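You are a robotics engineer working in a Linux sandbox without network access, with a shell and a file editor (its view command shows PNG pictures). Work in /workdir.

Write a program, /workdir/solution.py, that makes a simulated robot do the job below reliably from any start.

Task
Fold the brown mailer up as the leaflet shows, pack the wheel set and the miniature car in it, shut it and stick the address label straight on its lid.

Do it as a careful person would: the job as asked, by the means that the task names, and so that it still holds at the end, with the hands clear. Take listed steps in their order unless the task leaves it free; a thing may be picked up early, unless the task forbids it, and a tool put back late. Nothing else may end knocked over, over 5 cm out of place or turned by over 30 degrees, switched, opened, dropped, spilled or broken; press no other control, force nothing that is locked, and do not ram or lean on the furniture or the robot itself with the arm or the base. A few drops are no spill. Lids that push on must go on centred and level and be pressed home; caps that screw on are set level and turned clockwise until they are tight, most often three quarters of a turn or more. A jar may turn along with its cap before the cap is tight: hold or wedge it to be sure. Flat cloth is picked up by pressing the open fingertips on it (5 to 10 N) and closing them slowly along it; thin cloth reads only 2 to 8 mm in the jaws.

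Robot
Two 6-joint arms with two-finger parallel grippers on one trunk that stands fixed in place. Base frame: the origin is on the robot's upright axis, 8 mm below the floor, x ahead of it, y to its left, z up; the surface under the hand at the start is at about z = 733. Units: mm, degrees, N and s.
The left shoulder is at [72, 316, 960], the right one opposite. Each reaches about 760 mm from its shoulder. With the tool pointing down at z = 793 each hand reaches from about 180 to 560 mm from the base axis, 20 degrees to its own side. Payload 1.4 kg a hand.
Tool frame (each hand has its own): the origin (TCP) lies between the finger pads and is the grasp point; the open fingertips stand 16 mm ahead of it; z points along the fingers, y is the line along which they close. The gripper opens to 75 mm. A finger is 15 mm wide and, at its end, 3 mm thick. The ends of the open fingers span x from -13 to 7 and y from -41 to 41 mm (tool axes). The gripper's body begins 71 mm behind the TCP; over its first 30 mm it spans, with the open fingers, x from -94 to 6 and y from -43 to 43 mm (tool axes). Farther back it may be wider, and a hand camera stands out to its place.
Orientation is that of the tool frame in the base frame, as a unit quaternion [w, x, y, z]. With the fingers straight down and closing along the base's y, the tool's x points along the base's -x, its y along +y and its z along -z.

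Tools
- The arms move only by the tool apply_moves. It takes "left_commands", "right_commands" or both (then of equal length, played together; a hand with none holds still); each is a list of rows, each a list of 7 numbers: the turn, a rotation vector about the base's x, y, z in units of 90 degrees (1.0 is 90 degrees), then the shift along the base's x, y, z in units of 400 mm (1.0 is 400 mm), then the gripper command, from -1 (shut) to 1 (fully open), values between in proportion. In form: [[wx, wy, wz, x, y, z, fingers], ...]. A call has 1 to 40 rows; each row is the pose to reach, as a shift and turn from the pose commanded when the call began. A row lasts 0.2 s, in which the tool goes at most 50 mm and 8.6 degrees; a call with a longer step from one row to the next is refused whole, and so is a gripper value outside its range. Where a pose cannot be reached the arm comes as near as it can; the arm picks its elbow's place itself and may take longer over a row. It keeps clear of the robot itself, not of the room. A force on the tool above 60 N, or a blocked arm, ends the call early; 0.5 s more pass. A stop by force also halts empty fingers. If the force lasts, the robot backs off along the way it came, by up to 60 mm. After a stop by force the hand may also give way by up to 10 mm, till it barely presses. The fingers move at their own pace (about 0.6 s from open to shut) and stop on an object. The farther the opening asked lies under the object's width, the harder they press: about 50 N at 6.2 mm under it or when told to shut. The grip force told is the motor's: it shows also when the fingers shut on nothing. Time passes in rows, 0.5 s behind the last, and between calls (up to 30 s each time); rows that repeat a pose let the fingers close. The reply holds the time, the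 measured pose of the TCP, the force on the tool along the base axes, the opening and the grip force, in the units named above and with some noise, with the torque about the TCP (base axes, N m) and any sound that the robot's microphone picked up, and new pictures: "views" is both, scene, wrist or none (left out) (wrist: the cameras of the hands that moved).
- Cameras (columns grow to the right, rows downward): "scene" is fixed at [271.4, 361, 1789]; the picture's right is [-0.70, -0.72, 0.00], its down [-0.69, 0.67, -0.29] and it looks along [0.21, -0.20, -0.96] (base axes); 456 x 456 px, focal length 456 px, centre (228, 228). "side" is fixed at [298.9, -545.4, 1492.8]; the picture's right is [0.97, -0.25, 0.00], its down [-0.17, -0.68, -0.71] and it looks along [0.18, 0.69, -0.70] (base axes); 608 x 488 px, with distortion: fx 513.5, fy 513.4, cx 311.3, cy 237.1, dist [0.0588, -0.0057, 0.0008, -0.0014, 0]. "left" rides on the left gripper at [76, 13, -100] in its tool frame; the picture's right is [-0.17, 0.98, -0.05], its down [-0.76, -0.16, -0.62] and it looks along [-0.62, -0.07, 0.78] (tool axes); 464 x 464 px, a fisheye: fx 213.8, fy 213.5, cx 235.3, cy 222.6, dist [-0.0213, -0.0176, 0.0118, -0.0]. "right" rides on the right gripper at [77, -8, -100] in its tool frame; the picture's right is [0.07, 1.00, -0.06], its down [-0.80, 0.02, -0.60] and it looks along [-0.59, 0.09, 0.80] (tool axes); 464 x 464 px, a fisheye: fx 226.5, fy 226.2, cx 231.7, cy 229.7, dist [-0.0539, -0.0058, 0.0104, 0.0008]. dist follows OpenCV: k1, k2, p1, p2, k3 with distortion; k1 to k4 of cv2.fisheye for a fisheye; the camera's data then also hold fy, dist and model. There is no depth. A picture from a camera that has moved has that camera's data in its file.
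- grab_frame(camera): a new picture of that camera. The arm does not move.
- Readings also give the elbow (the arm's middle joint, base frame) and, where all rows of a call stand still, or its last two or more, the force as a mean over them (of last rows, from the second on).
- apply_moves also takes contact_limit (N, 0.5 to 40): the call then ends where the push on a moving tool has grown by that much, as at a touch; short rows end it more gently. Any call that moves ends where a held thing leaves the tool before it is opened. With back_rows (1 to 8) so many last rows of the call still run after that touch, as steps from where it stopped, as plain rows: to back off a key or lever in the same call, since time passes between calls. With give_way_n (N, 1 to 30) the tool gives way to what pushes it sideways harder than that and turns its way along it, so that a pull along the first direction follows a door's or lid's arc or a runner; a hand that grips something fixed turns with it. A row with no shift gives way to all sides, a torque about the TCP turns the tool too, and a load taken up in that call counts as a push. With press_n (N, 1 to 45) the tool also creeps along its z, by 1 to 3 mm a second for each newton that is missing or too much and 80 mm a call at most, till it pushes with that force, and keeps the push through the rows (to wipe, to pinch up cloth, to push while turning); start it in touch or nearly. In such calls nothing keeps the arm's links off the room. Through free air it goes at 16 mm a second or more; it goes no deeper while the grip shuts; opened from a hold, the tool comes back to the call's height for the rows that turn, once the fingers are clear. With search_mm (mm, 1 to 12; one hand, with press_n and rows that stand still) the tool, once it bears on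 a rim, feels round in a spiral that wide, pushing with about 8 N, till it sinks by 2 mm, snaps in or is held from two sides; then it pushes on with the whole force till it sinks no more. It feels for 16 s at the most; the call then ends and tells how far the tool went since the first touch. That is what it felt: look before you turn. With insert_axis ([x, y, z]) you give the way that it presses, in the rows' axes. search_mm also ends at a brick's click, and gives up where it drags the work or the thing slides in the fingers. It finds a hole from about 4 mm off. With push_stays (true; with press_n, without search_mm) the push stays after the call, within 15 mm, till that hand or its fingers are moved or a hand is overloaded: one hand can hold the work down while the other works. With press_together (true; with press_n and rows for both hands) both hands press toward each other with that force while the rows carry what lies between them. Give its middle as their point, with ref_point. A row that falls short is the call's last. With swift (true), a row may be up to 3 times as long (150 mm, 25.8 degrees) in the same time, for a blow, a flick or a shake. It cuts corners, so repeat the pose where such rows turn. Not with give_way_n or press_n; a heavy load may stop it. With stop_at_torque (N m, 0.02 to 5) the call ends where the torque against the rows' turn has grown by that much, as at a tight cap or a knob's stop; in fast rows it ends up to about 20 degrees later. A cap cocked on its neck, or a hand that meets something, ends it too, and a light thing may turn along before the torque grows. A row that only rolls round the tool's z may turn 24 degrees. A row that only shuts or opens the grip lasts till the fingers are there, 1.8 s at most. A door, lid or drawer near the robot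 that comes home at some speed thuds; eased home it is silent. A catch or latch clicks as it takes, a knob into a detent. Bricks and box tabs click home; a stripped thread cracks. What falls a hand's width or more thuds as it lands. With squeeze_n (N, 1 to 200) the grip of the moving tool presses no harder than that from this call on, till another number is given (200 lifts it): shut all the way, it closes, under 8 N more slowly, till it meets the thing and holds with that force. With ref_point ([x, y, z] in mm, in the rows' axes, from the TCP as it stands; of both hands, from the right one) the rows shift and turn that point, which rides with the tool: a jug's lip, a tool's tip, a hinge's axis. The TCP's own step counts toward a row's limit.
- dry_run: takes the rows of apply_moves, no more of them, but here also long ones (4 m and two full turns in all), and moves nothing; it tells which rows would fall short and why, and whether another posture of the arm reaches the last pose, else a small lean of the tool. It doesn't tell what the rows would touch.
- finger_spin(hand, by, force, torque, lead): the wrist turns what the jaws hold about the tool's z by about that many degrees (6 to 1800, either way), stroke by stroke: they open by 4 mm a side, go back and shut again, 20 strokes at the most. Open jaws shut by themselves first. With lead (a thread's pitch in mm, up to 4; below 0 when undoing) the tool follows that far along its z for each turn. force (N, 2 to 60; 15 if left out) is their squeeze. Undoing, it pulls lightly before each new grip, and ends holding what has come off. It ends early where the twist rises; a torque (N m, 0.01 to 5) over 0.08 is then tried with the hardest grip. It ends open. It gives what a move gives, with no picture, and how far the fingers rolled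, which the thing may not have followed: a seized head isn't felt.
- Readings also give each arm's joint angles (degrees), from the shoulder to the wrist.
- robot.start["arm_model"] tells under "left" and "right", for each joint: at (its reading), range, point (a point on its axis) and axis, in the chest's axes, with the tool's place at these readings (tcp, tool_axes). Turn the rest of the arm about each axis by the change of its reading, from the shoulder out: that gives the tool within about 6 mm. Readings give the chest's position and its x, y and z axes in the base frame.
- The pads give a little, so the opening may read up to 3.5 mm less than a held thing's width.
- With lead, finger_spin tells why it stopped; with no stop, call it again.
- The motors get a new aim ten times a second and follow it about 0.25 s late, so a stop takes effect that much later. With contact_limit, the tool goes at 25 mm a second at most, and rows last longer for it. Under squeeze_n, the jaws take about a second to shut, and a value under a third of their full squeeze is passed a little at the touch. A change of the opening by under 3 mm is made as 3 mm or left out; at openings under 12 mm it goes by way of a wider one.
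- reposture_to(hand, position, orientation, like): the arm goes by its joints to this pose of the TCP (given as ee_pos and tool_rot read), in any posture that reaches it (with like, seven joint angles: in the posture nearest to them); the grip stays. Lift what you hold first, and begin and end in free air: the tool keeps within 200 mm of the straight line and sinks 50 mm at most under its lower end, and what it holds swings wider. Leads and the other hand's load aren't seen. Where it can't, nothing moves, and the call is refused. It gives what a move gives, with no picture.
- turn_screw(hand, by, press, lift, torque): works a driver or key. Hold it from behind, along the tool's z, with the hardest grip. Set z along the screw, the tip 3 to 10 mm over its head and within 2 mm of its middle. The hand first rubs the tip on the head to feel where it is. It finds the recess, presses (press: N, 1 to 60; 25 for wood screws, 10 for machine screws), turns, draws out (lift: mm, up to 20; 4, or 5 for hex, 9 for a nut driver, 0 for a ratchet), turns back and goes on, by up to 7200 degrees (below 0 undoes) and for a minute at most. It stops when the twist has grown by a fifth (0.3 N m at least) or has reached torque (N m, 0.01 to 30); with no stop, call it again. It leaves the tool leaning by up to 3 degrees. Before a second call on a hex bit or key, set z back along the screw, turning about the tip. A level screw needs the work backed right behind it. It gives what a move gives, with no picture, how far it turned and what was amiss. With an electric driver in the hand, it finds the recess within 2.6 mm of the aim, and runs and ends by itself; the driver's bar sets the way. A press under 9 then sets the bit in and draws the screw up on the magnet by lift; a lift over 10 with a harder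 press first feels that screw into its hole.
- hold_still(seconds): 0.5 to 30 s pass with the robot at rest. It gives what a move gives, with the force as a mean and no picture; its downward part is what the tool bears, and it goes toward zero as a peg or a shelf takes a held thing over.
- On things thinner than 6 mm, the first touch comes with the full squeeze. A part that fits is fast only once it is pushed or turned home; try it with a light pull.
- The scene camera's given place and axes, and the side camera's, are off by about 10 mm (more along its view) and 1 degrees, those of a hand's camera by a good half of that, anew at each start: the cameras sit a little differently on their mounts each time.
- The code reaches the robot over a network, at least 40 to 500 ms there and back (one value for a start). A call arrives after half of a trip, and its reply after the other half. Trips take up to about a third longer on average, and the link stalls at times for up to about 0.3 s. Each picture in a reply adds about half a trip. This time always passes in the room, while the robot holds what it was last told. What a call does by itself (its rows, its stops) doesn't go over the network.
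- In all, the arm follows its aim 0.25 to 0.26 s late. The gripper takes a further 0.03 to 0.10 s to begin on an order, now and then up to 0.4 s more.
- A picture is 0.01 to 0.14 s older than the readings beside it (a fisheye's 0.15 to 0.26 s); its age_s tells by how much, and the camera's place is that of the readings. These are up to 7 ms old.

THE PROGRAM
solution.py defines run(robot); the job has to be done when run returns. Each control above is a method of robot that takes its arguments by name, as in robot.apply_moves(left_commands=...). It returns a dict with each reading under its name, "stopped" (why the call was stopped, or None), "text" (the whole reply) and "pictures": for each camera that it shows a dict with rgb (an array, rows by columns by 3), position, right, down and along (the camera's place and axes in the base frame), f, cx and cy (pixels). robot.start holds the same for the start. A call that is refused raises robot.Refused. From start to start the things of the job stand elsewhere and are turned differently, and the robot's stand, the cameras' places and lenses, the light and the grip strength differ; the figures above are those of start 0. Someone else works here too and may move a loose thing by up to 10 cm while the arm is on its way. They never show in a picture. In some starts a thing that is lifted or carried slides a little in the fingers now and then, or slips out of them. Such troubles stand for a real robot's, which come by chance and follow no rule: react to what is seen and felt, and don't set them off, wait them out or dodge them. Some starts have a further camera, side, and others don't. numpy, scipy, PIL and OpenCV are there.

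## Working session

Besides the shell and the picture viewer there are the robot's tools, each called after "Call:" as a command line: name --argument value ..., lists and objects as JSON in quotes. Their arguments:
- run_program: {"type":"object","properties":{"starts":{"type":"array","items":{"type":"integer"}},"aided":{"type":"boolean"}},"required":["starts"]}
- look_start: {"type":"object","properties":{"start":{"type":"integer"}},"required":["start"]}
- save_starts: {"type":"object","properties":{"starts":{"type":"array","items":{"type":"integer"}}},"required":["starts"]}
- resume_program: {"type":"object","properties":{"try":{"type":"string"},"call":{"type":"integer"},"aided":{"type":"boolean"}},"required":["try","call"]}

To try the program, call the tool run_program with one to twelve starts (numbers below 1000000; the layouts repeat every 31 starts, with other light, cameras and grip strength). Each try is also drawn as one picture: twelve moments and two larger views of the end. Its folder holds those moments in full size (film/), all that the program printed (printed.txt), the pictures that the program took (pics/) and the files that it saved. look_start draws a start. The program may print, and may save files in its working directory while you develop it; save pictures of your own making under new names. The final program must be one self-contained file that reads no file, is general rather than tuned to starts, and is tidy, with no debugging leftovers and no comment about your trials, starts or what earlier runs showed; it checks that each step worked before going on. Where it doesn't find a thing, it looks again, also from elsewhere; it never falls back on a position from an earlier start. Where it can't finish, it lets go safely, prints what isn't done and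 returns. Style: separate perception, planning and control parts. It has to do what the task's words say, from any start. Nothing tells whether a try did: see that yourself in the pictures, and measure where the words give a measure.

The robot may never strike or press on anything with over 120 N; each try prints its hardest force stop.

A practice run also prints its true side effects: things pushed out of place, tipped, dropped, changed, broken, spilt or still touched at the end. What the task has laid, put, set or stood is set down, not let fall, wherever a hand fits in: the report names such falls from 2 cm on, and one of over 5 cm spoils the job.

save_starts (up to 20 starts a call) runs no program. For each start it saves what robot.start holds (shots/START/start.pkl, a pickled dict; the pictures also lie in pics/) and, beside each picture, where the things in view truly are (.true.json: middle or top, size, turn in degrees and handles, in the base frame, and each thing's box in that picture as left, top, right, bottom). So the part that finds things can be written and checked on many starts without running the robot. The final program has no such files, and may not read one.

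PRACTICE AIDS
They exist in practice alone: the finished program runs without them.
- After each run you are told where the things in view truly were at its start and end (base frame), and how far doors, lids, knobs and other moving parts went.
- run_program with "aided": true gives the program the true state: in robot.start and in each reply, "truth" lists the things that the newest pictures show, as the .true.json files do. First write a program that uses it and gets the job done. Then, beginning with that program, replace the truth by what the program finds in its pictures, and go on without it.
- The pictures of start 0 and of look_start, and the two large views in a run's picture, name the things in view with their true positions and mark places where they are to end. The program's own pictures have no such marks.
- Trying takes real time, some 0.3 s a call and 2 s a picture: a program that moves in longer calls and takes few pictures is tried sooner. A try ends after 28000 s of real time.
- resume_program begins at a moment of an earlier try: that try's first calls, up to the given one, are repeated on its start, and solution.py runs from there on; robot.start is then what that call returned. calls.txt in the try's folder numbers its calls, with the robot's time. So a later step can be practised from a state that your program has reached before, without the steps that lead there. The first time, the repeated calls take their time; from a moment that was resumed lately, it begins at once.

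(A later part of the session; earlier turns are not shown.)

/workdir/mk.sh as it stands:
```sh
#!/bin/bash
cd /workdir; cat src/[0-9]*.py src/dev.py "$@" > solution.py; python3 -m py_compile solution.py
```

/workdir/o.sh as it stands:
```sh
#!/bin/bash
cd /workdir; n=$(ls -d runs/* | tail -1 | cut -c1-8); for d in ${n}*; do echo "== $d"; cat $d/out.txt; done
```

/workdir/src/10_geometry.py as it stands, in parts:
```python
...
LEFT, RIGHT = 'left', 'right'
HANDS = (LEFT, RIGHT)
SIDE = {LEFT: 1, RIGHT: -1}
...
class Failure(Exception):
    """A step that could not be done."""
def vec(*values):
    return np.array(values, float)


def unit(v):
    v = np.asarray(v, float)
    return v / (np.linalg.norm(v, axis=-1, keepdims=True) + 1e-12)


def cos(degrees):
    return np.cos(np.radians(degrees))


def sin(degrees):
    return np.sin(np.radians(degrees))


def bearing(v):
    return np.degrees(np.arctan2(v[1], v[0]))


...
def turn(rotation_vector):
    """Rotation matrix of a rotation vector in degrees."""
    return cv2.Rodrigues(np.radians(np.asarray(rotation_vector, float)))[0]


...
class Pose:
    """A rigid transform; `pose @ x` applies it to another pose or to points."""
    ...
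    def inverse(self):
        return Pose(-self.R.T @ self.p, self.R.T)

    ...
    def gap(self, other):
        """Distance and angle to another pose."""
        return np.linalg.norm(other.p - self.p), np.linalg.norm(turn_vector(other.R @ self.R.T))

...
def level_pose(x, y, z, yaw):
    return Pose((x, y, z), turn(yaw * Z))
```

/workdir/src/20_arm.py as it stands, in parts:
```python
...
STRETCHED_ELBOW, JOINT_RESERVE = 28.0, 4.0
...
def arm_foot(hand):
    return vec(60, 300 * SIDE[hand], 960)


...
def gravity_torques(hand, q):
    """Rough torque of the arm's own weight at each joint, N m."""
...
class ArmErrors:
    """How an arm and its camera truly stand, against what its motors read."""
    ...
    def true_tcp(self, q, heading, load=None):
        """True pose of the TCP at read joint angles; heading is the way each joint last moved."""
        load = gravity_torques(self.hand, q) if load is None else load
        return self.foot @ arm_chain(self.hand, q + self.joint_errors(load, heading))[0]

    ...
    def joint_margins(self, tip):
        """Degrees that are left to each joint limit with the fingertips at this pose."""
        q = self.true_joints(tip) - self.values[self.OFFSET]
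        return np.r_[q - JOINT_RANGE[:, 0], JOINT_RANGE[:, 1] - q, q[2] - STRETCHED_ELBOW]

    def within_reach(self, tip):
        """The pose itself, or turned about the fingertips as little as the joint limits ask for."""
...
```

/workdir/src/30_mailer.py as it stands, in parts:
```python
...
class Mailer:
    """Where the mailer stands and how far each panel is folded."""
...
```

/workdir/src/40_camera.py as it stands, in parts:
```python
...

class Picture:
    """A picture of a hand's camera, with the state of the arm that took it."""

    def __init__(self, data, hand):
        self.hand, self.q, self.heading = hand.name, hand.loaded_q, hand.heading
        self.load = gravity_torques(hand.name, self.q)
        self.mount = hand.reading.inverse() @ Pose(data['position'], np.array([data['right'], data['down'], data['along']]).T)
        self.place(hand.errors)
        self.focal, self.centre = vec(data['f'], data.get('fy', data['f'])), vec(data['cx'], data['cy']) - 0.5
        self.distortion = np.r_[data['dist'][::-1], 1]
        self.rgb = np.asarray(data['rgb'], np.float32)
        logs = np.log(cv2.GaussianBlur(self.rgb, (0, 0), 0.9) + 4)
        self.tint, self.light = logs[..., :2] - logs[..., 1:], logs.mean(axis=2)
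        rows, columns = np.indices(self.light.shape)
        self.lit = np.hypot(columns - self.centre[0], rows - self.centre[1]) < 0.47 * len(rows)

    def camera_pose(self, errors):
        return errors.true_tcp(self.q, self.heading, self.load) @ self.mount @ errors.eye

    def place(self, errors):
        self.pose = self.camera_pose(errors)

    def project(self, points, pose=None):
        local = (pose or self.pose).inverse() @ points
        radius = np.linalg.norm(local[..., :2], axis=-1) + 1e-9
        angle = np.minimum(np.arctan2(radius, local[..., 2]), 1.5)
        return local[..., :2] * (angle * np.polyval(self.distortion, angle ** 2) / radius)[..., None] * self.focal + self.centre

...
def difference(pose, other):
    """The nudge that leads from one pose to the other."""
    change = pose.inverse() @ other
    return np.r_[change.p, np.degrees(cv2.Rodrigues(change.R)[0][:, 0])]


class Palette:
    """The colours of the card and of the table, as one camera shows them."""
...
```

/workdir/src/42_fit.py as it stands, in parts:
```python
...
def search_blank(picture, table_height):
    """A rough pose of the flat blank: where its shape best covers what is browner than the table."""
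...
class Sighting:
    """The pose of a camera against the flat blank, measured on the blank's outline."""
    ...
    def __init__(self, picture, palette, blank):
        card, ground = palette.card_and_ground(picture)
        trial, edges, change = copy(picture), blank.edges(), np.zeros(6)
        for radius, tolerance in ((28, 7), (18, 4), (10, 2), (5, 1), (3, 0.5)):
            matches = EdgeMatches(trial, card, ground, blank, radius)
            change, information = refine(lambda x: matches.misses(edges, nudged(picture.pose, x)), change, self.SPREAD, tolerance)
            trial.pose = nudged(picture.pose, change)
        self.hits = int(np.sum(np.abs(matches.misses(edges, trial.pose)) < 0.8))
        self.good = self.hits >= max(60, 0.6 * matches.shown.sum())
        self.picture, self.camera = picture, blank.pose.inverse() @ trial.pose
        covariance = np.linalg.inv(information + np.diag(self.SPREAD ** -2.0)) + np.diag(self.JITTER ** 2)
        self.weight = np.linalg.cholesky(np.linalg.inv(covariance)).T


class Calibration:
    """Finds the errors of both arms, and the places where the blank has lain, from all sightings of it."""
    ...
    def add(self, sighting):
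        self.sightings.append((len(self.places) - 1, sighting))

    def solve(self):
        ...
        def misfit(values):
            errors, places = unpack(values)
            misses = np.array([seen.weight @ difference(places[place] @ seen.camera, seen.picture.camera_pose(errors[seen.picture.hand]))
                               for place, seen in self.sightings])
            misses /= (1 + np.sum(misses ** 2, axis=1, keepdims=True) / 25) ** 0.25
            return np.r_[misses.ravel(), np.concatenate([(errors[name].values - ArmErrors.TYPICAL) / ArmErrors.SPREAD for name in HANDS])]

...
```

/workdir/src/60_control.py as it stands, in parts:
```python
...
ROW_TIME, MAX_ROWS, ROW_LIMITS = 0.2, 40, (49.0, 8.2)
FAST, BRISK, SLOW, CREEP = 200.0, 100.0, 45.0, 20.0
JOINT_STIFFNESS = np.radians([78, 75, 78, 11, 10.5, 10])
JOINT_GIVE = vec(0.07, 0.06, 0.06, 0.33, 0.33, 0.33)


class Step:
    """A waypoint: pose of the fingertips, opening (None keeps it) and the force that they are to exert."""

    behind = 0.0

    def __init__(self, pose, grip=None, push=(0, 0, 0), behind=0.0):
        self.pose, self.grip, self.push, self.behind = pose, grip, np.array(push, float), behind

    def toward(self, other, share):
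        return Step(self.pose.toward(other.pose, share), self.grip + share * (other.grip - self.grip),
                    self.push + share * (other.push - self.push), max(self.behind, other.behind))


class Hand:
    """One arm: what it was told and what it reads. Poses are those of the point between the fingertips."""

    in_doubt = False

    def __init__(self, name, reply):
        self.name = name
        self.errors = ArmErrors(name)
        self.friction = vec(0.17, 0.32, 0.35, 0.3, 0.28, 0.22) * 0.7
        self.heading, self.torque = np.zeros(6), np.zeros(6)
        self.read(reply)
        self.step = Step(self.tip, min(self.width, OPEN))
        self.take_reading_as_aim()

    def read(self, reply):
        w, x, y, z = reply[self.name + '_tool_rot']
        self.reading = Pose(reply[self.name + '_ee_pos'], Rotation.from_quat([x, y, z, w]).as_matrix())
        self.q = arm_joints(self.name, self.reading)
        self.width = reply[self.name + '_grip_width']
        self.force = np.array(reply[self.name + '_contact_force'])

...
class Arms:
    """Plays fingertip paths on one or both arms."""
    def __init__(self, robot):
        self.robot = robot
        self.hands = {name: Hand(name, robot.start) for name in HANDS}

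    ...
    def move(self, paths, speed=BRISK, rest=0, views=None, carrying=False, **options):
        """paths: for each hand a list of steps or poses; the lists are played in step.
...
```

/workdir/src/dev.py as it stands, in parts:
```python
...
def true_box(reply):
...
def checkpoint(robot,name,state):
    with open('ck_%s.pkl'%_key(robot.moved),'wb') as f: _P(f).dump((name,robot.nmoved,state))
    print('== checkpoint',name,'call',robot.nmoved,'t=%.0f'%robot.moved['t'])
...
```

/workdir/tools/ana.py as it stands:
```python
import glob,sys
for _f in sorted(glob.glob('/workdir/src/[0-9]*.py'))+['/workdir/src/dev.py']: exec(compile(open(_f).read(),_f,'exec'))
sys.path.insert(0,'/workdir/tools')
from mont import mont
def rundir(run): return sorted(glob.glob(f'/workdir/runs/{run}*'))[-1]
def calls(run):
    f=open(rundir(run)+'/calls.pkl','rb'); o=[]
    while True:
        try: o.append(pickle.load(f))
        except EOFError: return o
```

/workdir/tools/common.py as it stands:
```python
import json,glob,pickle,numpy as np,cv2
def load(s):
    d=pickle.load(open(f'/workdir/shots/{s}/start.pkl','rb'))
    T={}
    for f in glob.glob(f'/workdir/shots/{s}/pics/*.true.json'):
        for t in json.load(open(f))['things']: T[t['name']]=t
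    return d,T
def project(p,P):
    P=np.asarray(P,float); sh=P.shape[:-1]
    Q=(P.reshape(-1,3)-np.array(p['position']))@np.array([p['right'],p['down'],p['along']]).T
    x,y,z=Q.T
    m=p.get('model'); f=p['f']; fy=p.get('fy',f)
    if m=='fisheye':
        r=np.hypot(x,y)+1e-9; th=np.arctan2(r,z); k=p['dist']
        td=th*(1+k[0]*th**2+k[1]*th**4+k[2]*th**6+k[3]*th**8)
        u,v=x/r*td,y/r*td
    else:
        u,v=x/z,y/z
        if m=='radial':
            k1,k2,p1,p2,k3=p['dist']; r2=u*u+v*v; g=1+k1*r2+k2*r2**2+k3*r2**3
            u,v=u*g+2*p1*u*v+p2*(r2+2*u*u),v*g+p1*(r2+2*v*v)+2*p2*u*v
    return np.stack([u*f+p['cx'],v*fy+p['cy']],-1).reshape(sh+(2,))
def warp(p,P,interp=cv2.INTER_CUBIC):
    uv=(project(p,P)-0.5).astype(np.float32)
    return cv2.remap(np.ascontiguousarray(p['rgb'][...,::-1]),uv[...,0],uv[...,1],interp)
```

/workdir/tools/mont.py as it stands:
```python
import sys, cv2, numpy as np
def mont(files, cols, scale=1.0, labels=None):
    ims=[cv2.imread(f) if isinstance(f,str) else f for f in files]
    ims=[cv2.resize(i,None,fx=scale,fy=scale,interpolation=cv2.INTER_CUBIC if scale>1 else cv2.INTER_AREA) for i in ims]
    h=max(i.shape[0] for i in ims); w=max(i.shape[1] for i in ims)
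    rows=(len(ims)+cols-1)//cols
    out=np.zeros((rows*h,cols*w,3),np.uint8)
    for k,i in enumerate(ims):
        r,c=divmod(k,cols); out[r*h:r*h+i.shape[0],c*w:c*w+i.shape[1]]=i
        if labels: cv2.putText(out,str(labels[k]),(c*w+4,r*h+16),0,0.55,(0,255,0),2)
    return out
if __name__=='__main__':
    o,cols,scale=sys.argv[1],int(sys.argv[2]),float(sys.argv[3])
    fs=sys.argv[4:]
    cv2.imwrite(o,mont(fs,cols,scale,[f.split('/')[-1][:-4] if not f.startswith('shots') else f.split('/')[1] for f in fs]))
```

View /workdir/v/s0.png

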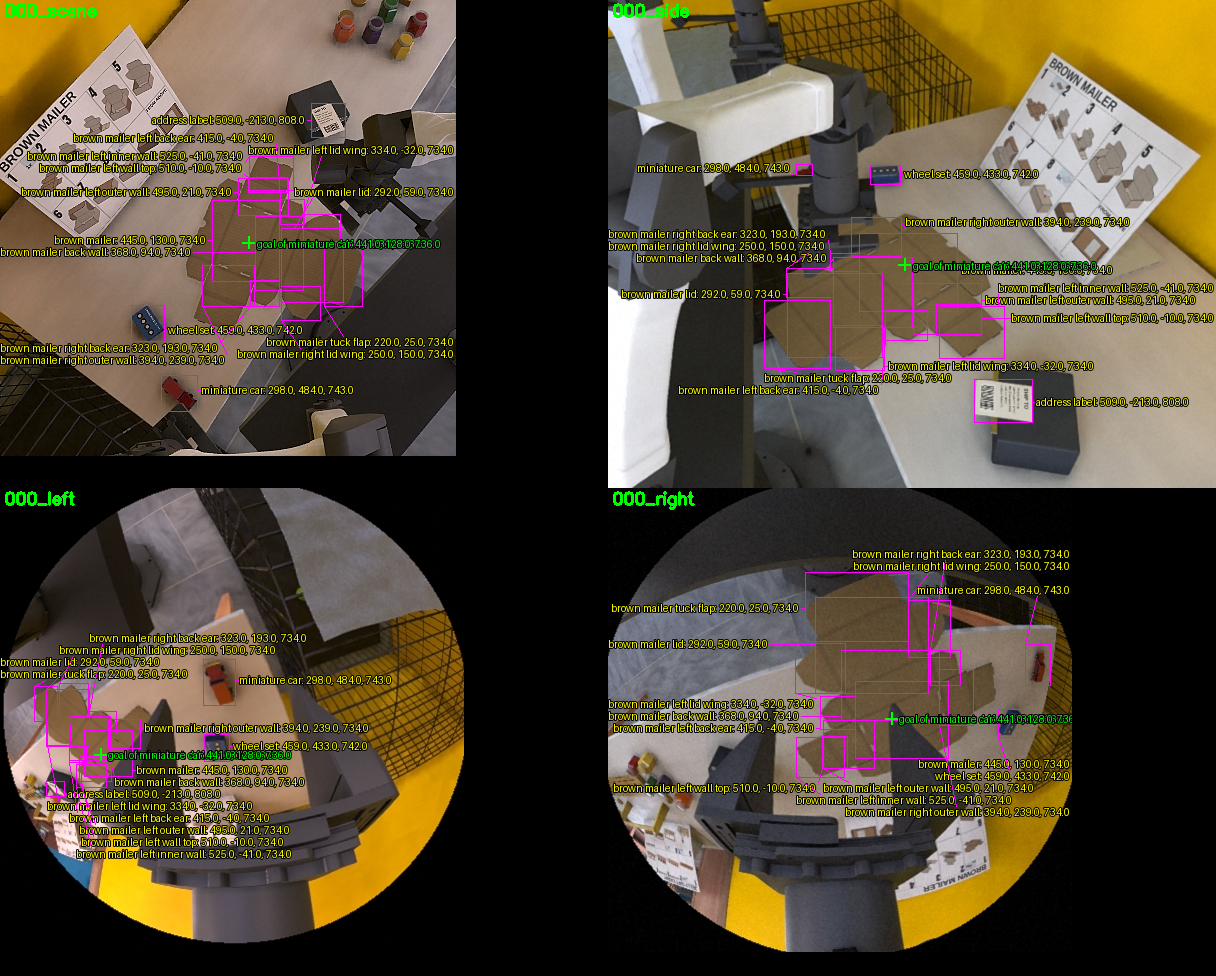

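```bash
cd /workdir && cat exp/e2.py; python3 - <<'E'
import sys; sys.path.insert(0,'tools')
from common import *
for s in range(31):
    d,T=load(s)
    f=lambda n: ('%4d %4d %4d'%(*T[n]['centre'][:2],T[n]['yaw']) if n in T else '      -       ')
    print('%2d'%s,'box',f('brown mailer'),'| wh',f('wheel set'),'| car',f('miniature car'),'| lab',f('address label'),'| z',T['brown mailer']['foot_top_z'][0],[int(x) for x in d['left_ee_pos']],[int(x) for x in d['right_ee_pos']],'side' in d['pictures'])
E
```

```text
def tool(h,p,pitch=0,side=0,spin=0):
    s=SIDE[h]; yaw=np.arctan2(p[1]-300*s,p[0]-60)
    return Rz(yaw)@Ry(np.radians(180-pitch))@Rx(np.radians(side))@Rz(np.radians(spin))
def run(robot):
    import io,contextlib
    A=Arms(robot); rng=np.random.default_rng(1)
    T={t['name']:t for t in robot.start['truth']}; c=np.array(T['brown mailer']['centre'])
    park={h:([250,400*SIDE[h],980],DOWN,0) for h in HANDS}
    A.log.append(dict(tag='start',r=robot.start))
    with contextlib.redirect_stdout(open('out.txt','w')):
      A.go(**park,views='both')
      for h in HANDS:
        s=SIDE[h]; P=[]
        while len(P)<26:
            p=c+[rng.uniform(-150,70),s*rng.uniform(-60,200),rng.uniform(70,190)]
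            a=(rng.uniform(-30,50),rng.uniform(-40,40),rng.uniform(-105,105))
            R=tool(h,p,*a)
            look=R@[-.6,0,.8]; d=c-(p+R@[77,0,-100]); d/=np.linalg.norm(d)
            if margin(h,p,R)>6 and (R@[-.25,0,.97])@d>0.8: P.append((a[2],p,R))
        P.sort(key=lambda x:x[0]); P=P[::2]+P[1::2][::-1]
        for k,(_,p,R) in enumerate(P):
            A.go(**{h:(p,R,[0,75,0,40,0,0][k%6])},views='wrist',tag=h,hold=1)
        A.go(**{h:park[h]})
    A.save()
 0 box  445  130  115 | wh  459  433  173 | car  298  484 -175 | lab  509 -213 -112 | z 733.0 [182, 528, 969] [271, -5, 972] True
 1 box  363  183  138 | wh  241  414   87 | car  379  397  -36 | lab  514 -137  -84 | z 726.0 [315, 326, 969] [266, 46, 940] True
 2 box  394  108 -122 | wh  490  399  -89 | car  362  407  138 | lab  482 -283  -48 | z 734.0 [331, 283, 1007] [271, -29, 949] True
 3 box  505  -25   13 | wh  537  382  -73 | car  674  226  -24 | lab  567 -339  -70 | z 729.0 [292, 160, 976] [316, -102, 944] True
 4 box  443  -83   84 | wh  380  141  -25 | car  541  326  157 | lab  382 -356 -125 | z 719.0 [255, 98, 1016] [297, -151, 994] True
 5 box  388   44 -102 | wh  570  194  -36 | car  314  295  -91 | lab  550 -240  -88 | z 720.0 [326, 223, 1006] [267, -64, 985] True
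 6 box  502  -43   12 | wh  430  364 -134 | car  316  298 -117 | lab  560 -313 -107 | z 726.0 [304, 137, 1004] [344, -502, 939] True
 7 box  486  136  -70 | wh  420  431  -83 | car  621  386 -155 | lab  699  -38  -77 | z 718.0 [282, 315, 986] [269, -35, 932] True
 8 box  442  -12 -100 | wh  705  207  -59 | car  430  376  141 | lab  439 -373  -86 | z 718.0 [334, 211, 978] [302, -141, 1007] True
 9 box  429    7 -118 | wh  565  249  174 | car  377  277   66 | lab  524 -388  -67 | z 727.0 [355, 171, 942] [301, -140, 1015] True
10 box  396  -80  -57 | wh  470  171   60 | car  594  277  -48 | lab  545 -347 -119 | z 715.0 [303, 138, 1002] [300, -145, 967] True
11 box  360 -154 -109 | wh  396  145   57 | car  509  190  -18 | lab  409 -500 -131 | z 718.0 [324, 76, 934] [367, -304, 933] True
12 box  364   28 -102 | wh  583  152  135 | car  521  295   24 | lab  413 -444  -90 | z 729.0 [256, 95, 1013] [317, -98, 944] True
13 box  559  182   76 | wh  706  406   -8 | car  394  456   45 | lab  549 -189  -86 | z 731.0 [325, 264, 972] [272, 0, 970] True
14 box  472   39   95 | wh  547  334   -2 | car  265  401  156 | lab  510 -289  -52 | z 734.0 [302, 252, 997] [269, -44, 949] True
15 box  425  127  -52 | wh  589  448  -33 | car  354  407   24 | lab  516 -210  -79 | z 727.0 [318, 280, 1030] [271, 15, 941] True
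16 box  341  -96 -107 | wh  421  283  -32 | car  472  126 -130 | lab  402 -372  -72 | z 725.0 [317, 99, 940] [329, -218, 940] True
17 box  489  -57   47 | wh  468  274 -106 | car  522  161  103 | lab  579 -485 -102 | z 731.0 [312, 116, 946] [297, -152, 1006] True
18 box  426   41  -85 | wh  647  199 -141 | car  641  394    3 | lab  585 -258  -67 | z 730.0 [345, 188, 945] [321, -84, 945] True
19 box  366  -92  -75 | wh  377  192  -88 | car  277  224   96 | lab  364 -383 -122 | z 731.0 [267, 51, 946] [285, -169, 1015] True
20 box  491  -28  -40 | wh  522  263   92 | car  461  190  -33 | lab  478 -405 -135 | z 734.0 [329, 521, 949] [289, -163, 1005] True
21 box  554   22  130 | wh  403  402   26 | car  516  338  -58 | lab  417 -280 -103 | z 734.0 [308, 245, 1017] [262, -72, 988] True
22 box  398   82 -118 | wh  363  303   92 | car  436  453   50 | lab  415 -287 -106 | z 732.0 [298, 257, 947] [272, -18, 947] True
23 box  291   31  -87 | wh  435  450  -43 | car  356  327   85 | lab  420 -295  -80 | z 717.0 [279, 274, 1010] [268, -48, 999] True
24 box  381   20  162 | wh  526  185   81 | car  409  296   40 | lab  385 -403  -96 | z 734.0 [312, 119, 949] [305, -133, 977] True
25 box  425  -39 -116 | wh  595  215 -139 | car  470  261 -164 | lab  330 -469  -96 | z 718.0 [316, 105, 933] [358, -157, 933] True
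26 box  497  304  127 | wh  420  551   60 | car  322  513 -117 | lab  648 -175 -115 | z 717.0 [303, 458, 971] [271, 11, 932] True
27 box  339    9 -112 | wh  541  217   63 | car  354  259  146 | lab  435 -402 -131 | z 730.0 [388, 215, 945] [258, -86, 990] True
28 box  483   93 -168 | wh  367  301  179 | car  494  321   42 | lab  555 -312  -89 | z 718.0 [287, 170, 984] [269, -45, 994] True
29 box  428   20  118 | wh  550  220  -86 | car  306  269   83 | lab  289 -434 -103 | z 719.0 [355, 175, 934] [310, -120, 969] True
30 box  456  -43   44 | wh  486  219 -127 | car  733  166 -135 | lab  346 -408  -92 | z 722.0 [367, 139, 936] [305, -134, 960] True
```

```bash
cd /workdir && mkdir -p old/v1 && cp src/*.py old/v1/ && python3 - <<'E'
import re
s=open('src/40_camera.py').read()
s=s.replace('''class Picture:
    """A picture of a hand's camera, with the state of the arm that took it."""

    def __init__(self, data, hand):
        self.hand, self.q, self.heading = hand.name, hand.loaded_q, hand.heading
        self.load = gravity_torques(hand.name, self.q)
        self.mount = hand.reading.inverse() @ Pose(data['position'], np.array([data['right'], data['down'], data['along']]).T)
        self.place(hand.errors)
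''','''class Posture:
    """The state of an arm at the moment of a picture."""

    def __init__(self, data, hand):
        self.q, self.heading, self.load = hand.loaded_q, hand.heading, gravity_torques(hand.name, hand.loaded_q)
        self.mount = hand.reading.inverse() @ Pose(data['position'], np.array([data['right'], data['down'], data['along']]).T)

    def camera_pose(self, errors):
        return errors.true_tcp(self.q, self.heading, self.load) @ self.mount @ errors.eye


class Picture:
    """A picture of a hand's fisheye camera."""

    def __init__(self, data, hand):
        self.hand, self.posture = hand.name, Posture(data, hand)
        self.pose = self.posture.camera_pose(hand.errors)
''')
s=s.replace('''    def camera_pose(self, errors):
        return errors.true_tcp(self.q, self.heading, self.load) @ self.mount @ errors.eye

    def place(self, errors):
        self.pose = self.camera_pose(errors)

    def project''','''    def project''')
open('src/40_camera.py','w').write(s)
s=open('src/42_fit.py').read()
s=s.replace("self.picture, self.camera = picture, blank.pose.inverse() @ trial.pose","self.hand, self.posture, self.camera = picture.hand, picture.posture, blank.pose.inverse() @ trial.pose")
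s=s.replace("seen.picture.camera_pose(errors[seen.picture.hand])","seen.posture.camera_pose(errors[seen.hand])")
open('src/42_fit.py','w').write(s)
s=open('src/60_control.py').read()
a=s.index('class Step:'); b=s.index('class Hand:')
s=s[:a]+s[b:]
s=s.replace("FAST, BRISK, SLOW, CREEP = 200.0, 100.0, 45.0, 20.0\n","")
s=s.replace('''    in_doubt = False

    def __init__(self, name, reply):
        self.name = name
''','''    def __init__(self, name, reply):
        self.name, self.in_doubt = name, False
''')
s=s.replace("        self.friction = vec(0.17, 0.32, 0.35, 0.3, 0.28, 0.22) * 0.7\n","").replace("self.friction","JOINT_FRICTION")
s=s.replace("JOINT_GIVE = vec(0.07, 0.06, 0.06, 0.33, 0.33, 0.33)\n","JOINT_GIVE = vec(0.07, 0.06, 0.06, 0.33, 0.33, 0.33)\nJOINT_FRICTION = vec(0.12, 0.22, 0.25, 0.21, 0.2, 0.15)\n")
s=s.replace("        self.robot = robot\n        self.hands","        self.robot, self.sounds = robot, ''\n        self.hands")
open('src/60_control.py','w').write('\n'+s)
E
cat > src/50_paths.py <<'E'


# =====================================================================================================
# Planning: poses and paths of the fingertips
# =====================================================================================================

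FAST, BRISK, SLOW, CREEP = 200.0, 100.0, 45.0, 20.0


class Step:
    """A waypoint: pose of the fingertips, opening (None keeps it), and a force to exert so far behind the tips."""

    def __init__(self, pose, grip=None, push=(0, 0, 0), behind=0.0):
        self.pose, self.grip, self.push, self.behind = pose, grip, np.array(push, float), behind

    def toward(self, other, share):
        return Step(self.pose.toward(other.pose, share), self.grip + share * (other.grip - self.grip),
                    self.push + share * (other.push - self.push), max(self.behind, other.behind))

    def within(self, frame):
        return Step(frame @ self.pose, self.grip, frame.R @ self.push, self.behind)


def pointing(tip, camera, lean=(0, 0)):
    """Fingers down at a point, the camera on the given side, the hand leaning by so many degrees along x and y."""
    side = unit((camera[0], camera[1], 0))
    return Pose(tip, turn(np.cross(Z, (lean[0], lean[1], 0))) @ np.array([side, np.cross(side, Z), -Z]).T)


def viewing(target, distance, camera, lean):
    """A pose from which the camera sees the target past the fingers, these being about that far from it."""
    pose = pointing(target, camera, lean)
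    return Pose(pose @ (-82 - 0.05 * distance, 0, -distance), pose.R)


def resting(hand, table_height):
    return pointing((230, 500 * SIDE[hand], table_height + 250), (-1, -0.5 * SIDE[hand]))


FIRST_VIEWS = ((0, 25, 0), (75, 15, 15), (60, -10, 35), (0, 10, 40), (-80, 5, 25), (-70, 35, 0), (-10, 10, -12))
WORKING_VIEWS = ((0, 0, 0), (80, 20, 15), (75, -15, 15), (70, 0, 48), (0, 0, 45), (10, 32, 40), (-90, 0, 25), (-80, 45, 0),
                 (0, 45, 0), (0, 20, -15))


def calibration_views(hand, blank, views, distance):
    """Views of the blank; each is given as the camera's turn inward and the lean toward the robot and outward."""
    side, target = SIDE[hand], blank.pose @ (0, 55, 0)
    frame = level_pose(*target, bearing(target - arm_foot(hand)) + 38 * side)
    return [frame @ viewing((0, 0, 0), distance, (-cos(roll), -side * sin(roll)), (-back, side * out)) for roll, back, out in views]
E
cat > src/70_job.py <<'E'


# =====================================================================================================
# The job
# =====================================================================================================

USUAL_TABLE_HEIGHT = 727.0


class Job:
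    def __init__(self, robot):
        self.robot, self.arms = robot, Arms(robot)
        self.calibration, self.palettes = Calibration(), {}
        self.mailer = self.site = None

    def look(self, hand, *path):
        reply = self.arms.move({hand: list(path)}, FAST, rest=2, views='wrist')
        data = reply['pictures'].get(hand) or self.robot.grab_frame(camera=hand)['pictures'][hand]
        return Picture(data, self.arms[hand])

    def find_blank(self):
        self.arms.move({hand: [Step(resting(hand, USUAL_TABLE_HEIGHT), 0)] for hand in HANDS}, FAST)
        for hand, x, y in ((RIGHT, 440, 20), (LEFT, 460, 180), (RIGHT, 420, -160), (LEFT, 560, 60)):
            picture = self.look(hand, viewing((x, y, USUAL_TABLE_HEIGHT), 300, (-1, 0), (-20, 10 * SIDE[hand])))
            self.arms.move({hand: [resting(hand, USUAL_TABLE_HEIGHT)]}, FAST)
            blank = search_blank(picture, USUAL_TABLE_HEIGHT)
            if Sighting(picture, Palette(picture, blank), blank).good:
                return blank
        raise Failure('the flat mailer was not found')

    def calibrate(self, views, distance):
        """Looks at the flat blank from many sides; this tells the errors of the arms and where it lies."""
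        self.calibration.places.append(self.mailer.pose)
        pictures = []
        for hand in (RIGHT, LEFT):
            for view in calibration_views(hand, self.mailer, views, distance):
                picture = self.look(hand, view)
                if hand not in self.palettes:
                    self.palettes[hand] = Palette(picture, search_blank(picture, self.mailer.pose.p[2]))
                sighting = Sighting(picture, self.palettes[hand], self.mailer)
                if sighting.good:
                    self.calibration.add(sighting)
                pictures.append(picture)
                print(hand, sighting.good, sighting.hits, end='; ')
            self.arms.move({hand: [resting(hand, self.mailer.pose.p[2])]}, FAST)
        self.result = self.calibration.solve()
        self.mailer = Mailer(self.calibration.places[-1])
        for hand in HANDS:
            self.arms[hand].errors = self.calibration.errors[hand]
        for picture in pictures:
            picture.pose = picture.posture.camera_pose(self.calibration.errors[picture.hand])
        return pictures
E
cat > exp/f1.py <<'E'
@harness
def run(robot):
    J=Job(robot); T=true_box(robot.start)
    J.mailer=J.find_blank(); print('rough',difference(T,J.mailer.pose))
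    t=time.process_time(); P=J.calibrate(FIRST_VIEWS,250); print('\ncal',difference(T,J.mailer.pose),'cpu %.1f'%(time.process_time()-t),robot.last['t'])
    n=len(J.calibration.sightings); print(np.linalg.norm(J.result.fun[:6*n].reshape(-1,6),axis=1), np.abs(J.result.fun[6*n:]).max(), J.result.nfev)
    for p in P: p.rgb=p.rgb.astype(np.uint8); p.tint=p.light=p.lit=None
    J.P=P; checkpoint(robot,'survey',J)
E
./mk.sh exp/f1.py && python3 - <<'E'
exec(open('tools/ana.py').read())
from common import load
for s in range(31):
    d,T=load(s); m=T['brown mailer']; b=Mailer(level_pose(*m['centre'],m['yaw'])); o=[]
    for h in HANDS:
        e=ArmErrors(h)
        for v in calibration_views(h,b,FIRST_VIEWS,250):
            try: o.append('%2.0f'%e.within_reach(v).gap(v)[1])
            except Failure: o.append(' X')
        o.append('|')
    print(s,*o)
print([ (v.p-b.pose.p).round() for v in calibration_views(h,b,FIRST_VIEWS,250)])
for h in HANDS: print(ArmErrors(h).joint_margins(resting(h,727)).min())
for hand, x, y in ((RIGHT, 440, 20), (LEFT, 460, 180), (RIGHT, 420, -160), (LEFT, 560, 60)):
    v=viewing((x, y, USUAL_TABLE_HEIGHT), 300, (-1, 0), (-20, 10 * SIDE[hand])); print(v.p,ArmErrors(hand).within_reach(v).gap(v))
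E
```

```text
0  0  0  0  0  0  0 16 |  4  0 15  0  4  0 41 |
1  0  0  0  0  0  0  6 |  1  0  9  0  1  0 39 |
2  0  0  3  0  0  0 25 |  6  0 12  0  6  2 44 |
3  1  0  8  0  0  0 38 |  7  0 13  0  6  3 44 |
4  0  0  6  0  0  0 35 |  0  0  0  0  0  0 15 |
5  0  0  4  0  0  0 29 |  0  0 10  0  0  0 36 |
6  2  0  9  0  1  0 39 |  4  0 15  0  4  0 41 |
7  0  0  6  0  0  0 35 | 28  0 43 15 28 22 70 |
8  5  0 17  0  5  2 43 |  1  0  8  0  0  0 38 |
9  3  0 10  0  3  0 40 |  0  0  7  0  0  0 37 |
10  0  0  8  0  0  0 38 |  0  0  3  0  0  0 26 |
11 14  0 27  3 14 10 52 |  0  0  0  0  0  0 12 |
12  0  0  4  0  0  0 28 |  0  0  5  0  0  0 32 |
13  0  0  4  0  0  0 28 | 30  0 32 17 30 24 73 |
14  0  0  3  0  0  0 27 |  0  0  9  0  0  0 35 |
15  0  0  2  0  0  0 23 | 20  0 28  8 20 15 60 |
16  4  0 15  0  4  0 41 |  0  0  0  0  0  0 14 |
17  0  0  7  0  0  0 37 |  0  0  5  0  0  0 32 |
18  0  0  6  0  0  0 34 |  7  0 13  0  7  4 45 |
19  3  0 14  0  2  0 41 |  0  0  2  0  0  0 21 |
20  8  0 18  0  8  4 45 | 11  0 16  0 11  6 48 |
21  9  0 16  0  8  5 46 |  6  0 12  0  6  2 43 |
22  0  0  4  0  0  0 28 |  4  0 10  0  4  0 41 |
23  0  0  0  0  0  0 14 |  0  0  2  0  0  0 24 |
24  0  0  4  0  0  0 27 |  0  0  1  0  0  0 19 |
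25  7  0 14  0  6  3 45 |  0  0  5  0  0  0 30 |
26  0  0  0  0  0  0 15 | 35  0 44 21 34 33 83 |
27  0  0  4  0  0  0 28 |  0  0  3  0  0  0 24 |
28  0  0  8  0  0  0 36 |  7  0 18  0  7  3 45 |
29  0  0  2  0  0  0 24 |  0  0  1  0  0  0 22 |
30  0  0  4  0  0  0 29 |  0  0  4  0  0  0 28 |
[array([-58.,  39., 267.]), array([ -71., -114.,  216.]), array([  51., -165.,  147.]), array([  20., -124.,  203.]), array([-44.,  18., 266.]), array([-158.,  125.,  223.]), array([  9., 110., 253.])]
9.220033289669288
9.220033289669288
[ 429.1  -34.  1037.4] (np.float64(0.0), np.float64(1.1105105959365133e-14))
[ 449.1  234.  1037.4] (np.float64(0.0), np.float64(1.1105105959365133e-14))
[ 409.1 -214.  1037.4] (np.float64(0.0), np.float64(1.1105105959365133e-14))
[ 549.1  114.  1037.4] (np.float64(0.0), np.float64(10.278454922014797))
```

```bash
cd /workdir && python3 - <<'E'
s=open('src/50_paths.py').read()
a=s.index('def viewing('); b=s.index('def resting(')
s=s[:a]+'''def viewing(arm, target, distance, camera, lean):
    """A pose from which the camera sees the target past the fingers; it lies nearer the shoulder where it has to."""
    homeward = unit((arm_foot(arm.hand) - target)[:2])
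    poses = []
    for extra in range(0, 50, 4):
        pose = pointing(target, unit(camera[:2]) + extra / 80 * homeward, vec(*lean[:2]) + extra * homeward)
        poses.append(Pose(pose @ (-82 - 0.05 * distance, 0, -distance - 1.5 * extra), pose.R))
    return max(poses, key=lambda pose: min(arm.joint_margins(pose).min(), JOINT_RESERVE))


'''+s[b:]
a=s.index('def calibration_views(')
s=s[:a]+'''def calibration_views(arm, blank, views, distance):
    """Views of the blank; each is given as the camera's turn inward and the lean toward the robot and outward."""
    side, target = SIDE[arm.hand], blank.pose @ (0, 55, 0)
    axes = turn((bearing(target - arm_foot(arm.hand)) + 38 * side) * Z)
    return [viewing(arm, target, distance, axes @ (-cos(roll), -side * sin(roll), 0), axes @ (-back, side * out, 0))
            for roll, back, out in views]
'''
open('src/50_paths.py','w').write(s)
s=open('src/70_job.py').read()
s=s.replace("viewing((x, y, USUAL","viewing(self.arms[hand].errors, vec(x, y, USUAL").replace("calibration_views(hand,","calibration_views(self.arms[hand].errors,")
open('src/70_job.py','w').write(s)
E
./mk.sh exp/f1.py && python3 - <<'E'
exec(open('tools/ana.py').read())
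from common import load
for s in (0,8,13,26,11):
    d,T=load(s); m=T['brown mailer']; b=Mailer(level_pose(*m['centre'],m['yaw'])); o=[]
    for h in HANDS:
        e=ArmErrors(h)
        for v in calibration_views(e,b,FIRST_VIEWS,250):
            o.append('%2.0f/%3.0f'%(e.within_reach(v).gap(v)[1],v.p[2]-b.pose.p[2]))
        o.append('|')
    print(s,*o)
E
```

```text
0  0/267  0/216  0/148  0/203  0/266  0/223  0/287 |  0/270  0/216  0/147  0/203  0/270  0/226  0/297 |
8  0/270  0/216  0/147  0/203  0/270  0/226  0/297 |  0/270  0/216  0/148  0/203  0/270  0/223  0/295 |
13  0/267  0/216  0/148  0/203  0/266  0/223  0/292 |  0/269  0/216  0/134  0/201  0/269  0/224  0/290 |
26  0/267  0/216  0/147  0/203  0/266  0/223  0/287 |  0/269  0/216  0/128  0/197  0/269  0/224  0/290 |
11  0/273  0/216  0/145  0/204  0/272  0/227  0/296 |  0/267  0/216  0/147  0/203  0/266  0/223  0/281 |
```

Call:
run_program --starts '[26,4,13]' --aided true

```text
start 26: the program ran to its end; ended at 67 s after 19 calls; force stops 0; side effects: none; picture: runs/060_start26/film.png
truly, at the start (base frame, mm): brown mailer middle [497.0, 304.0, 719.0], turned 127.0 degrees; wheel set middle [420.0, 551.0, 726.0], turned 60.0 degrees; brown mailer inside top [493.0, 301.0, 720.0], turned 127.0 degrees; miniature car middle [322.0, 513.0, 727.0], turned -117.0 degrees; address label middle [648.0, -175.0, 793.0], turned -115.0 degrees; brown mailer right inner wall middle [383.0, 455.0, 719.0], turned to 0.0 degrees (shut 90.0, open 0.0); brown mailer tuck flap middle [298.0, 155.0, 719.0], turned to -0.0 degrees (shut 90.0, open 0.0); brown mailer right wall top middle [403.0, 427.0, 719.0], turned to 0.0 degrees (shut 90.0, open 0.0); brown mailer right back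 ear middle [365.0, 340.0, 719.0], turned to 0.0 degrees (shut 90.0, open 0.0); brown mailer right outer wall middle [424.0, 400.0, 719.0], turned to -0.0 degrees (shut 90.0, open 0.0); brown mailer left lid wing middle [422.0, 122.0, 719.0], turned to 0.0 degrees (shut 90.0, open 0.0); brown mailer right lid wing middle [302.0, 282.0, 719.0], turned to 0.0 degrees (shut 90.0, open 0.0); brown mailer lid middle [362.0, 202.0, 719.0], turned to -0.0 degrees (shut 90.0, open 0.0); brown mailer right front ear middle [498.0, 441.0, 719.0], turned to -0.0 degrees (shut 90.0, open 0.0); brown mailer back wall middle [428.0, 252.0, 719.0], turned to -0.0 degrees (shut 90.0, open 0.0); brown mailer left back ear middle [495.0, 167.0, 719.0], turned to 0.0 degrees (shut 90.0, open 0.0)
truly, at the end (base frame, mm): brown mailer middle [497.0, 304.0, 719.0], turned 127.0 degrees; wheel set middle [420.0, 551.0, 726.0], turned 60.0 degrees; brown mailer inside top [493.0, 301.0, 720.0], turned 127.0 degrees; miniature car middle [322.0, 513.0, 727.0], turned -117.0 degrees; address label middle [648.0, -175.0, 793.0], turned -115.0 degrees; brown mailer right inner wall middle [383.0, 455.0, 719.0], turned to 0.0 degrees (shut 90.0, open 0.0); brown mailer right wall top middle [403.0, 427.0, 719.0], turned to 0.0 degrees (shut 90.0, open 0.0); brown mailer right back ear middle [365.0, 340.0, 719.0], turned to 0.0 degrees (shut 90.0, open 0.0); brown mailer right outer wall middle [424.0, 400.0, 719.0], turned to -0.0 degrees (shut 90.0, open 0.0); brown mailer right lid wing middle [302.0, 282.0, 719.0], turned to 0.0 degrees (shut 90.0, open 0.0); brown mailer right front ear middle [498.0, 441.0, 719.0], turned to -0.0 degrees (shut 90.0, open 0.0); brown mailer back wall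 middle [428.0, 252.0, 719.0], turned to -0.0 degrees (shut 90.0, open 0.0); brown mailer lid middle [362.0, 202.0, 719.0], turned to -0.0 degrees (shut 90.0, open 0.0); lemon jelly jar middle [591.0, -501.0, 749.0], turned -46.0 degrees; brown mailer tuck flap middle [298.0, 155.0, 719.0], turned to -0.0 degrees (shut 90.0, open 0.0)
truly, parts that move: brown mailer right inner wall turns from 90 (shut) to 0 (open) degrees: 0 at the start, 0 to 0 on the way, 0 at the end; brown mailer tuck flap turns from 90 (shut) to 0 (open) degrees: -0 at the start, -0 to -0 on the way, -0 at the end; brown mailer right wall top turns from 90 (shut) to 0 (open) degrees: 0 at the start, 0 to 0 on the way, 0 at the end; brown mailer right back ear turns from 90 (shut) to 0 (open) degrees: 0 at the start, 0 to 0 on the way, 0 at the end; brown mailer right outer wall turns from 90 (shut) to 0 (open) degrees: -0 at the start, -0 to -0 on the way, -0 at the end; brown mailer left lid wing turns from 90 (shut) to 0 (open) degrees: 0 at the start, 0 to 0 on the way, 0 at the end; brown mailer right lid wing turns from 90 (shut) to 0 (open) degrees: 0 at the start, 0 to 0 on the way, 0 at the end; brown mailer lid turns from 90 (shut) to 0 (open) degrees: -0 at the start, -0 to -0 on the way, -0 at the end

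start 4: the program ran to its end; ended at 58 s after 19 calls; force stops 0; side effects: none; picture: runs/060_start4/film.png
truly, at the start (base frame, mm): brown mailer middle [443.0, -83.0, 720.0], turned 84.0 degrees; wheel set middle [380.0, 141.0, 727.0], turned -25.0 degrees; brown mailer inside top [439.0, -83.0, 722.0], turned 84.0 degrees; miniature car middle [541.0, 326.0, 728.0], turned 157.0 degrees; address label middle [382.0, -356.0, 794.0], turned -125.0 degrees; brown mailer left lid wing middle [264.0, -165.0, 720.0], turned to 0.0 degrees (shut 90.0, open 0.0); brown mailer left back ear middle [348.0, -182.0, 720.0], turned to 0.0 degrees (shut 90.0, open 0.0); brown mailer lid middle [275.0, -65.0, 720.0], turned to -0.0 degrees (shut 90.0, open 0.0); brown mailer back wall middle [358.0, -74.0, 720.0], turned to -0.0 degrees (shut 90.0, open 0.0); brown mailer right lid wing middle [286.0, 35.0, 720.0], turned to 0.0 degrees (shut 90.0, open 0.0); brown mailer left outer wall middle [430.0, -203.0, 720.0], turned to -0.0 degrees (shut 90.0, open 0.0); brown mailer tuck flap middle [196.0, -56.0, 720.0], turned to -0.0 degrees (shut 90.0, open 0.0); brown mailer left wall top middle [426.0, -237.0, 720.0], turned to 0.0 degrees (shut 90.0, open 0.0); brown mailer left inner wall middle [422.0, -271.0, 720.0], turned to 0.0 degrees (shut 90.0, open 0.0); brown mailer right back ear middle [372.0, 34.0, 720.0], turned to 0.0 degrees (shut 90.0, open 0.0); label feeder middle [417.0, -381.0, 756.0], turned -125.0 degrees
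truly, at the end (base frame, mm): brown mailer middle [443.0, -83.0, 720.0], turned 84.0 degrees; wheel set middle [380.0, 141.0, 727.0], turned -25.0 degrees; brown mailer inside top [439.0, -83.0, 722.0], turned 84.0 degrees; miniature car middle [541.0, 326.0, 728.0], turned 157.0 degrees; address label middle [382.0, -356.0, 794.0], turned -125.0 degrees; label feeder middle [417.0, -381.0, 756.0], turned -125.0 degrees; lemon jelly jar middle [280.0, -738.0, 751.0], turned -107.0 degrees; grape jelly jar middle [421.0, -659.0, 751.0], turned -60.0 degrees; cherry jelly jar middle [336.0, -785.0, 751.0], turned -94.0 degrees; brown mailer left inner wall middle [422.0, -271.0, 720.0], turned to 0.0 degrees (shut 90.0, open 0.0); peach jelly jar middle [557.0, -603.0, 751.0], turned -62.0 degrees; brown mailer left wall top middle [426.0, -237.0, 720.0], turned to 0.0 degrees (shut 90.0, open 0.0); crate cover middle [60.0, 833.0, 797.0], its own corners [[-199.0, 532.0, 799.0], [300.0, 532.0, 798.0], [319.0, 1132.0, 798.0], [-181.0, 1132.0, 798.0]], 100% lying open; mint jelly jar middle [426.0, -787.0, 751.0], turned -43.0 degrees; brown mailer left lid wing middle [264.0, -165.0, 720.0], turned to 0.0 degrees (shut 90.0, open 0.0); brown mailer left back ear middle [348.0, -182.0, 720.0], turned to 0.0 degrees (shut 90.0, open 0.0)
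truly, parts that move: brown mailer left lid wing turns from 90 (shut) to 0 (open) degrees: 0 at the start, 0 to 0 on the way, 0 at the end; brown mailer left back ear turns from 90 (shut) to 0 (open) degrees: 0 at the start, 0 to 0 on the way, 0 at the end; brown mailer lid turns from 90 (shut) to 0 (open) degrees: -0 at the start, -0 to -0 on the way, -0 at the end; brown mailer back wall turns from 90 (shut) to 0 (open) degrees: -0 at the start, -0 to -0 on the way, -0 at the end; brown mailer right lid wing turns from 90 (shut) to 0 (open) degrees: 0 at the start, 0 to 0 on the way, 0 at the end; brown mailer left outer wall turns from 90 (shut) to 0 (open) degrees: -0 at the start, -0 to -0 on the way, -0 at the end; brown mailer tuck flap turns from 90 (shut) to 0 (open) degrees: -0 at the start, -0 to -0 on the way, -0 at the end; brown mailer left wall top turns from 90 (shut) to 0 (open) degrees: 0 at the start, 0 to 0 on the way, 0 at the end

start 13: the program ran to its end; ended at 59 s after 19 calls; force stops 0; side effects: none; picture: runs/060_start13/film.png
truly, at the start (base frame, mm): brown mailer middle [559.0, 182.0, 733.0], turned 76.0 degrees; wheel set middle [706.0, 406.0, 740.0], turned -8.0 degrees; brown mailer inside top [555.0, 183.0, 734.0], turned 76.0 degrees; miniature car middle [394.0, 456.0, 740.0], turned 45.0 degrees; address label middle [549.0, -189.0, 806.0], turned -86.0 degrees; brown mailer tuck flap middle [318.0, 241.0, 733.0], turned to -0.0 degrees (shut 90.0, open 0.0); brown mailer lid middle [395.0, 222.0, 733.0], turned to -0.0 degrees (shut 90.0, open 0.0); brown mailer right lid wing middle [419.0, 319.0, 733.0], turned to 0.0 degrees (shut 90.0, open 0.0); brown mailer left lid wing middle [371.0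, 125.0, 733.0], turned to 0.0 degrees (shut 90.0, open 0.0); brown mailer back wall middle [476.0, 202.0, 733.0], turned to -0.0 degrees (shut 90.0, open 0.0); brown mailer right back ear middle [503.0, 307.0, 733.0], turned to 0.0 degrees (shut 90.0, open 0.0); brown mailer left back ear middle [452.0, 97.0, 733.0], turned to 0.0 degrees (shut 90.0, open 0.0); brown mailer left inner wall middle [514.0, -2.0, 733.0], turned to 0.0 degrees (shut 90.0, open 0.0); brown mailer left wall top middle [522.0, 32.0, 733.0], turned to 0.0 degrees (shut 90.0, open 0.0); brown mailer left outer wall middle [531.0, 66.0, 733.0], turned to -0.0 degrees (shut 90.0, open 0.0); brown mailer right outer wall middle [587.0, 299.0, 733.0], turned to -0.0 degrees (shut 90.0, open 0.0)
truly, at the end (base frame, mm): brown mailer middle [559.0, 182.0, 733.0], turned 76.0 degrees; wheel set middle [706.0, 406.0, 740.0], turned -8.0 degrees; brown mailer inside top [555.0, 183.0, 734.0], turned 76.0 degrees; miniature car middle [394.0, 456.0, 740.0], turned 45.0 degrees; address label middle [549.0, -189.0, 806.0], turned -86.0 degrees; lemon jelly jar middle [500.0, -501.0, 763.0], turned -66.0 degrees; brown mailer right lid wing middle [419.0, 319.0, 733.0], turned to 0.0 degrees (shut 90.0, open 0.0); brown mailer tuck flap middle [318.0, 241.0, 733.0], turned to -0.0 degrees (shut 90.0, open 0.0); brown mailer lid middle [395.0, 222.0, 733.0], turned to -0.0 degrees (shut 90.0, open 0.0); brown mailer right back ear middle [503.0, 307.0, 733.0], turned to 0.0 degrees (shut 90.0, open 0.0)
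truly, parts that move: brown mailer tuck flap turns from 90 (shut) to 0 (open) degrees: -0 at the start, -0 to -0 on the way, -0 at the end; brown mailer lid turns from 90 (shut) to 0 (open) degrees: -0 at the start, -0 to -0 on the way, -0 at the end; brown mailer right lid wing turns from 90 (shut) to 0 (open) degrees: 0 at the start, 0 to 0 on the way, 0 at the end; brown mailer left lid wing turns from 90 (shut) to 0 (open) degrees: 0 at the start, 0 to 0 on the way, 0 at the end; brown mailer back wall turns from 90 (shut) to 0 (open) degrees: -0 at the start, -0 to -0 on the way, -0 at the end; brown mailer right back ear turns from 90 (shut) to 0 (open) degrees: 0 at the start, 0 to 0 on the way, 0 at the end; brown mailer left back ear turns from 90 (shut) to 0 (open) degrees: 0 at the start, 0 to 0 on the way, 0 at the end; brown mailer left inner wall turns from 90 (shut) to 0 (open) degrees: 0 at the start, 0 to 0 on the way, 0 at the end
```

```bash
cd /workdir && ./o.sh
```

```text
== runs/060_start13
rough [32.2  6.9 -5.7  0.   0.  -0.2]
right True 149; right True 146; right True 178; right True 165; right True 150; right True 132; right True 153; left True 148; left True 144; left True 167; left True 173; left True 186; left True 187; left True 187; 
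cal [-8.3 -5.9 -1.4  0.   0.  -0.8] cpu 1.9 58.7
[1.9 1.9 2.3 1.1 2.1 2.8 1.2 1.9 1.5 1.1 1.4 1.7 1.4 1.1] 2.1304926721118123 9
== checkpoint survey call 19 t=59
== runs/060_start26
rough [ 18.5 -43.4   8.3   0.    0.    4.7]
right True 197; right True 183; right True 202; right True 195; right True 186; right True 196; right True 193; left True 120; left True 106; left True 111; left True 137; left True 145; left False 12; left True 130; 
cal [ 12.    3.8 -11.8   0.    0.   -0.3] cpu 2.0 66.8
[1.3 1.7 3.6 0.6 2.7 4.4 1.3 1.6 1.7 1.1 1.9 1.6 1.8] 2.153216630206734 11
== checkpoint survey call 19 t=67
== runs/060_start4
rough [12.9  4.3  6.7  0.   0.  -3.8]
right True 171; right True 168; right True 192; right True 167; right True 139; right True 138; right True 170; left True 176; left True 135; left True 184; left True 183; left True 181; left True 170; left True 184; 
cal [-0.8  7.1  1.5  0.   0.  -0. ] cpu 1.7 58.1
[1.3 1.4 0.8 0.9 1.6 1.9 1.3 1.7 2.3 0.8 0.8 1.  1.2 0.9] 4.093009461587096 7
== checkpoint survey call 19 t=58
```

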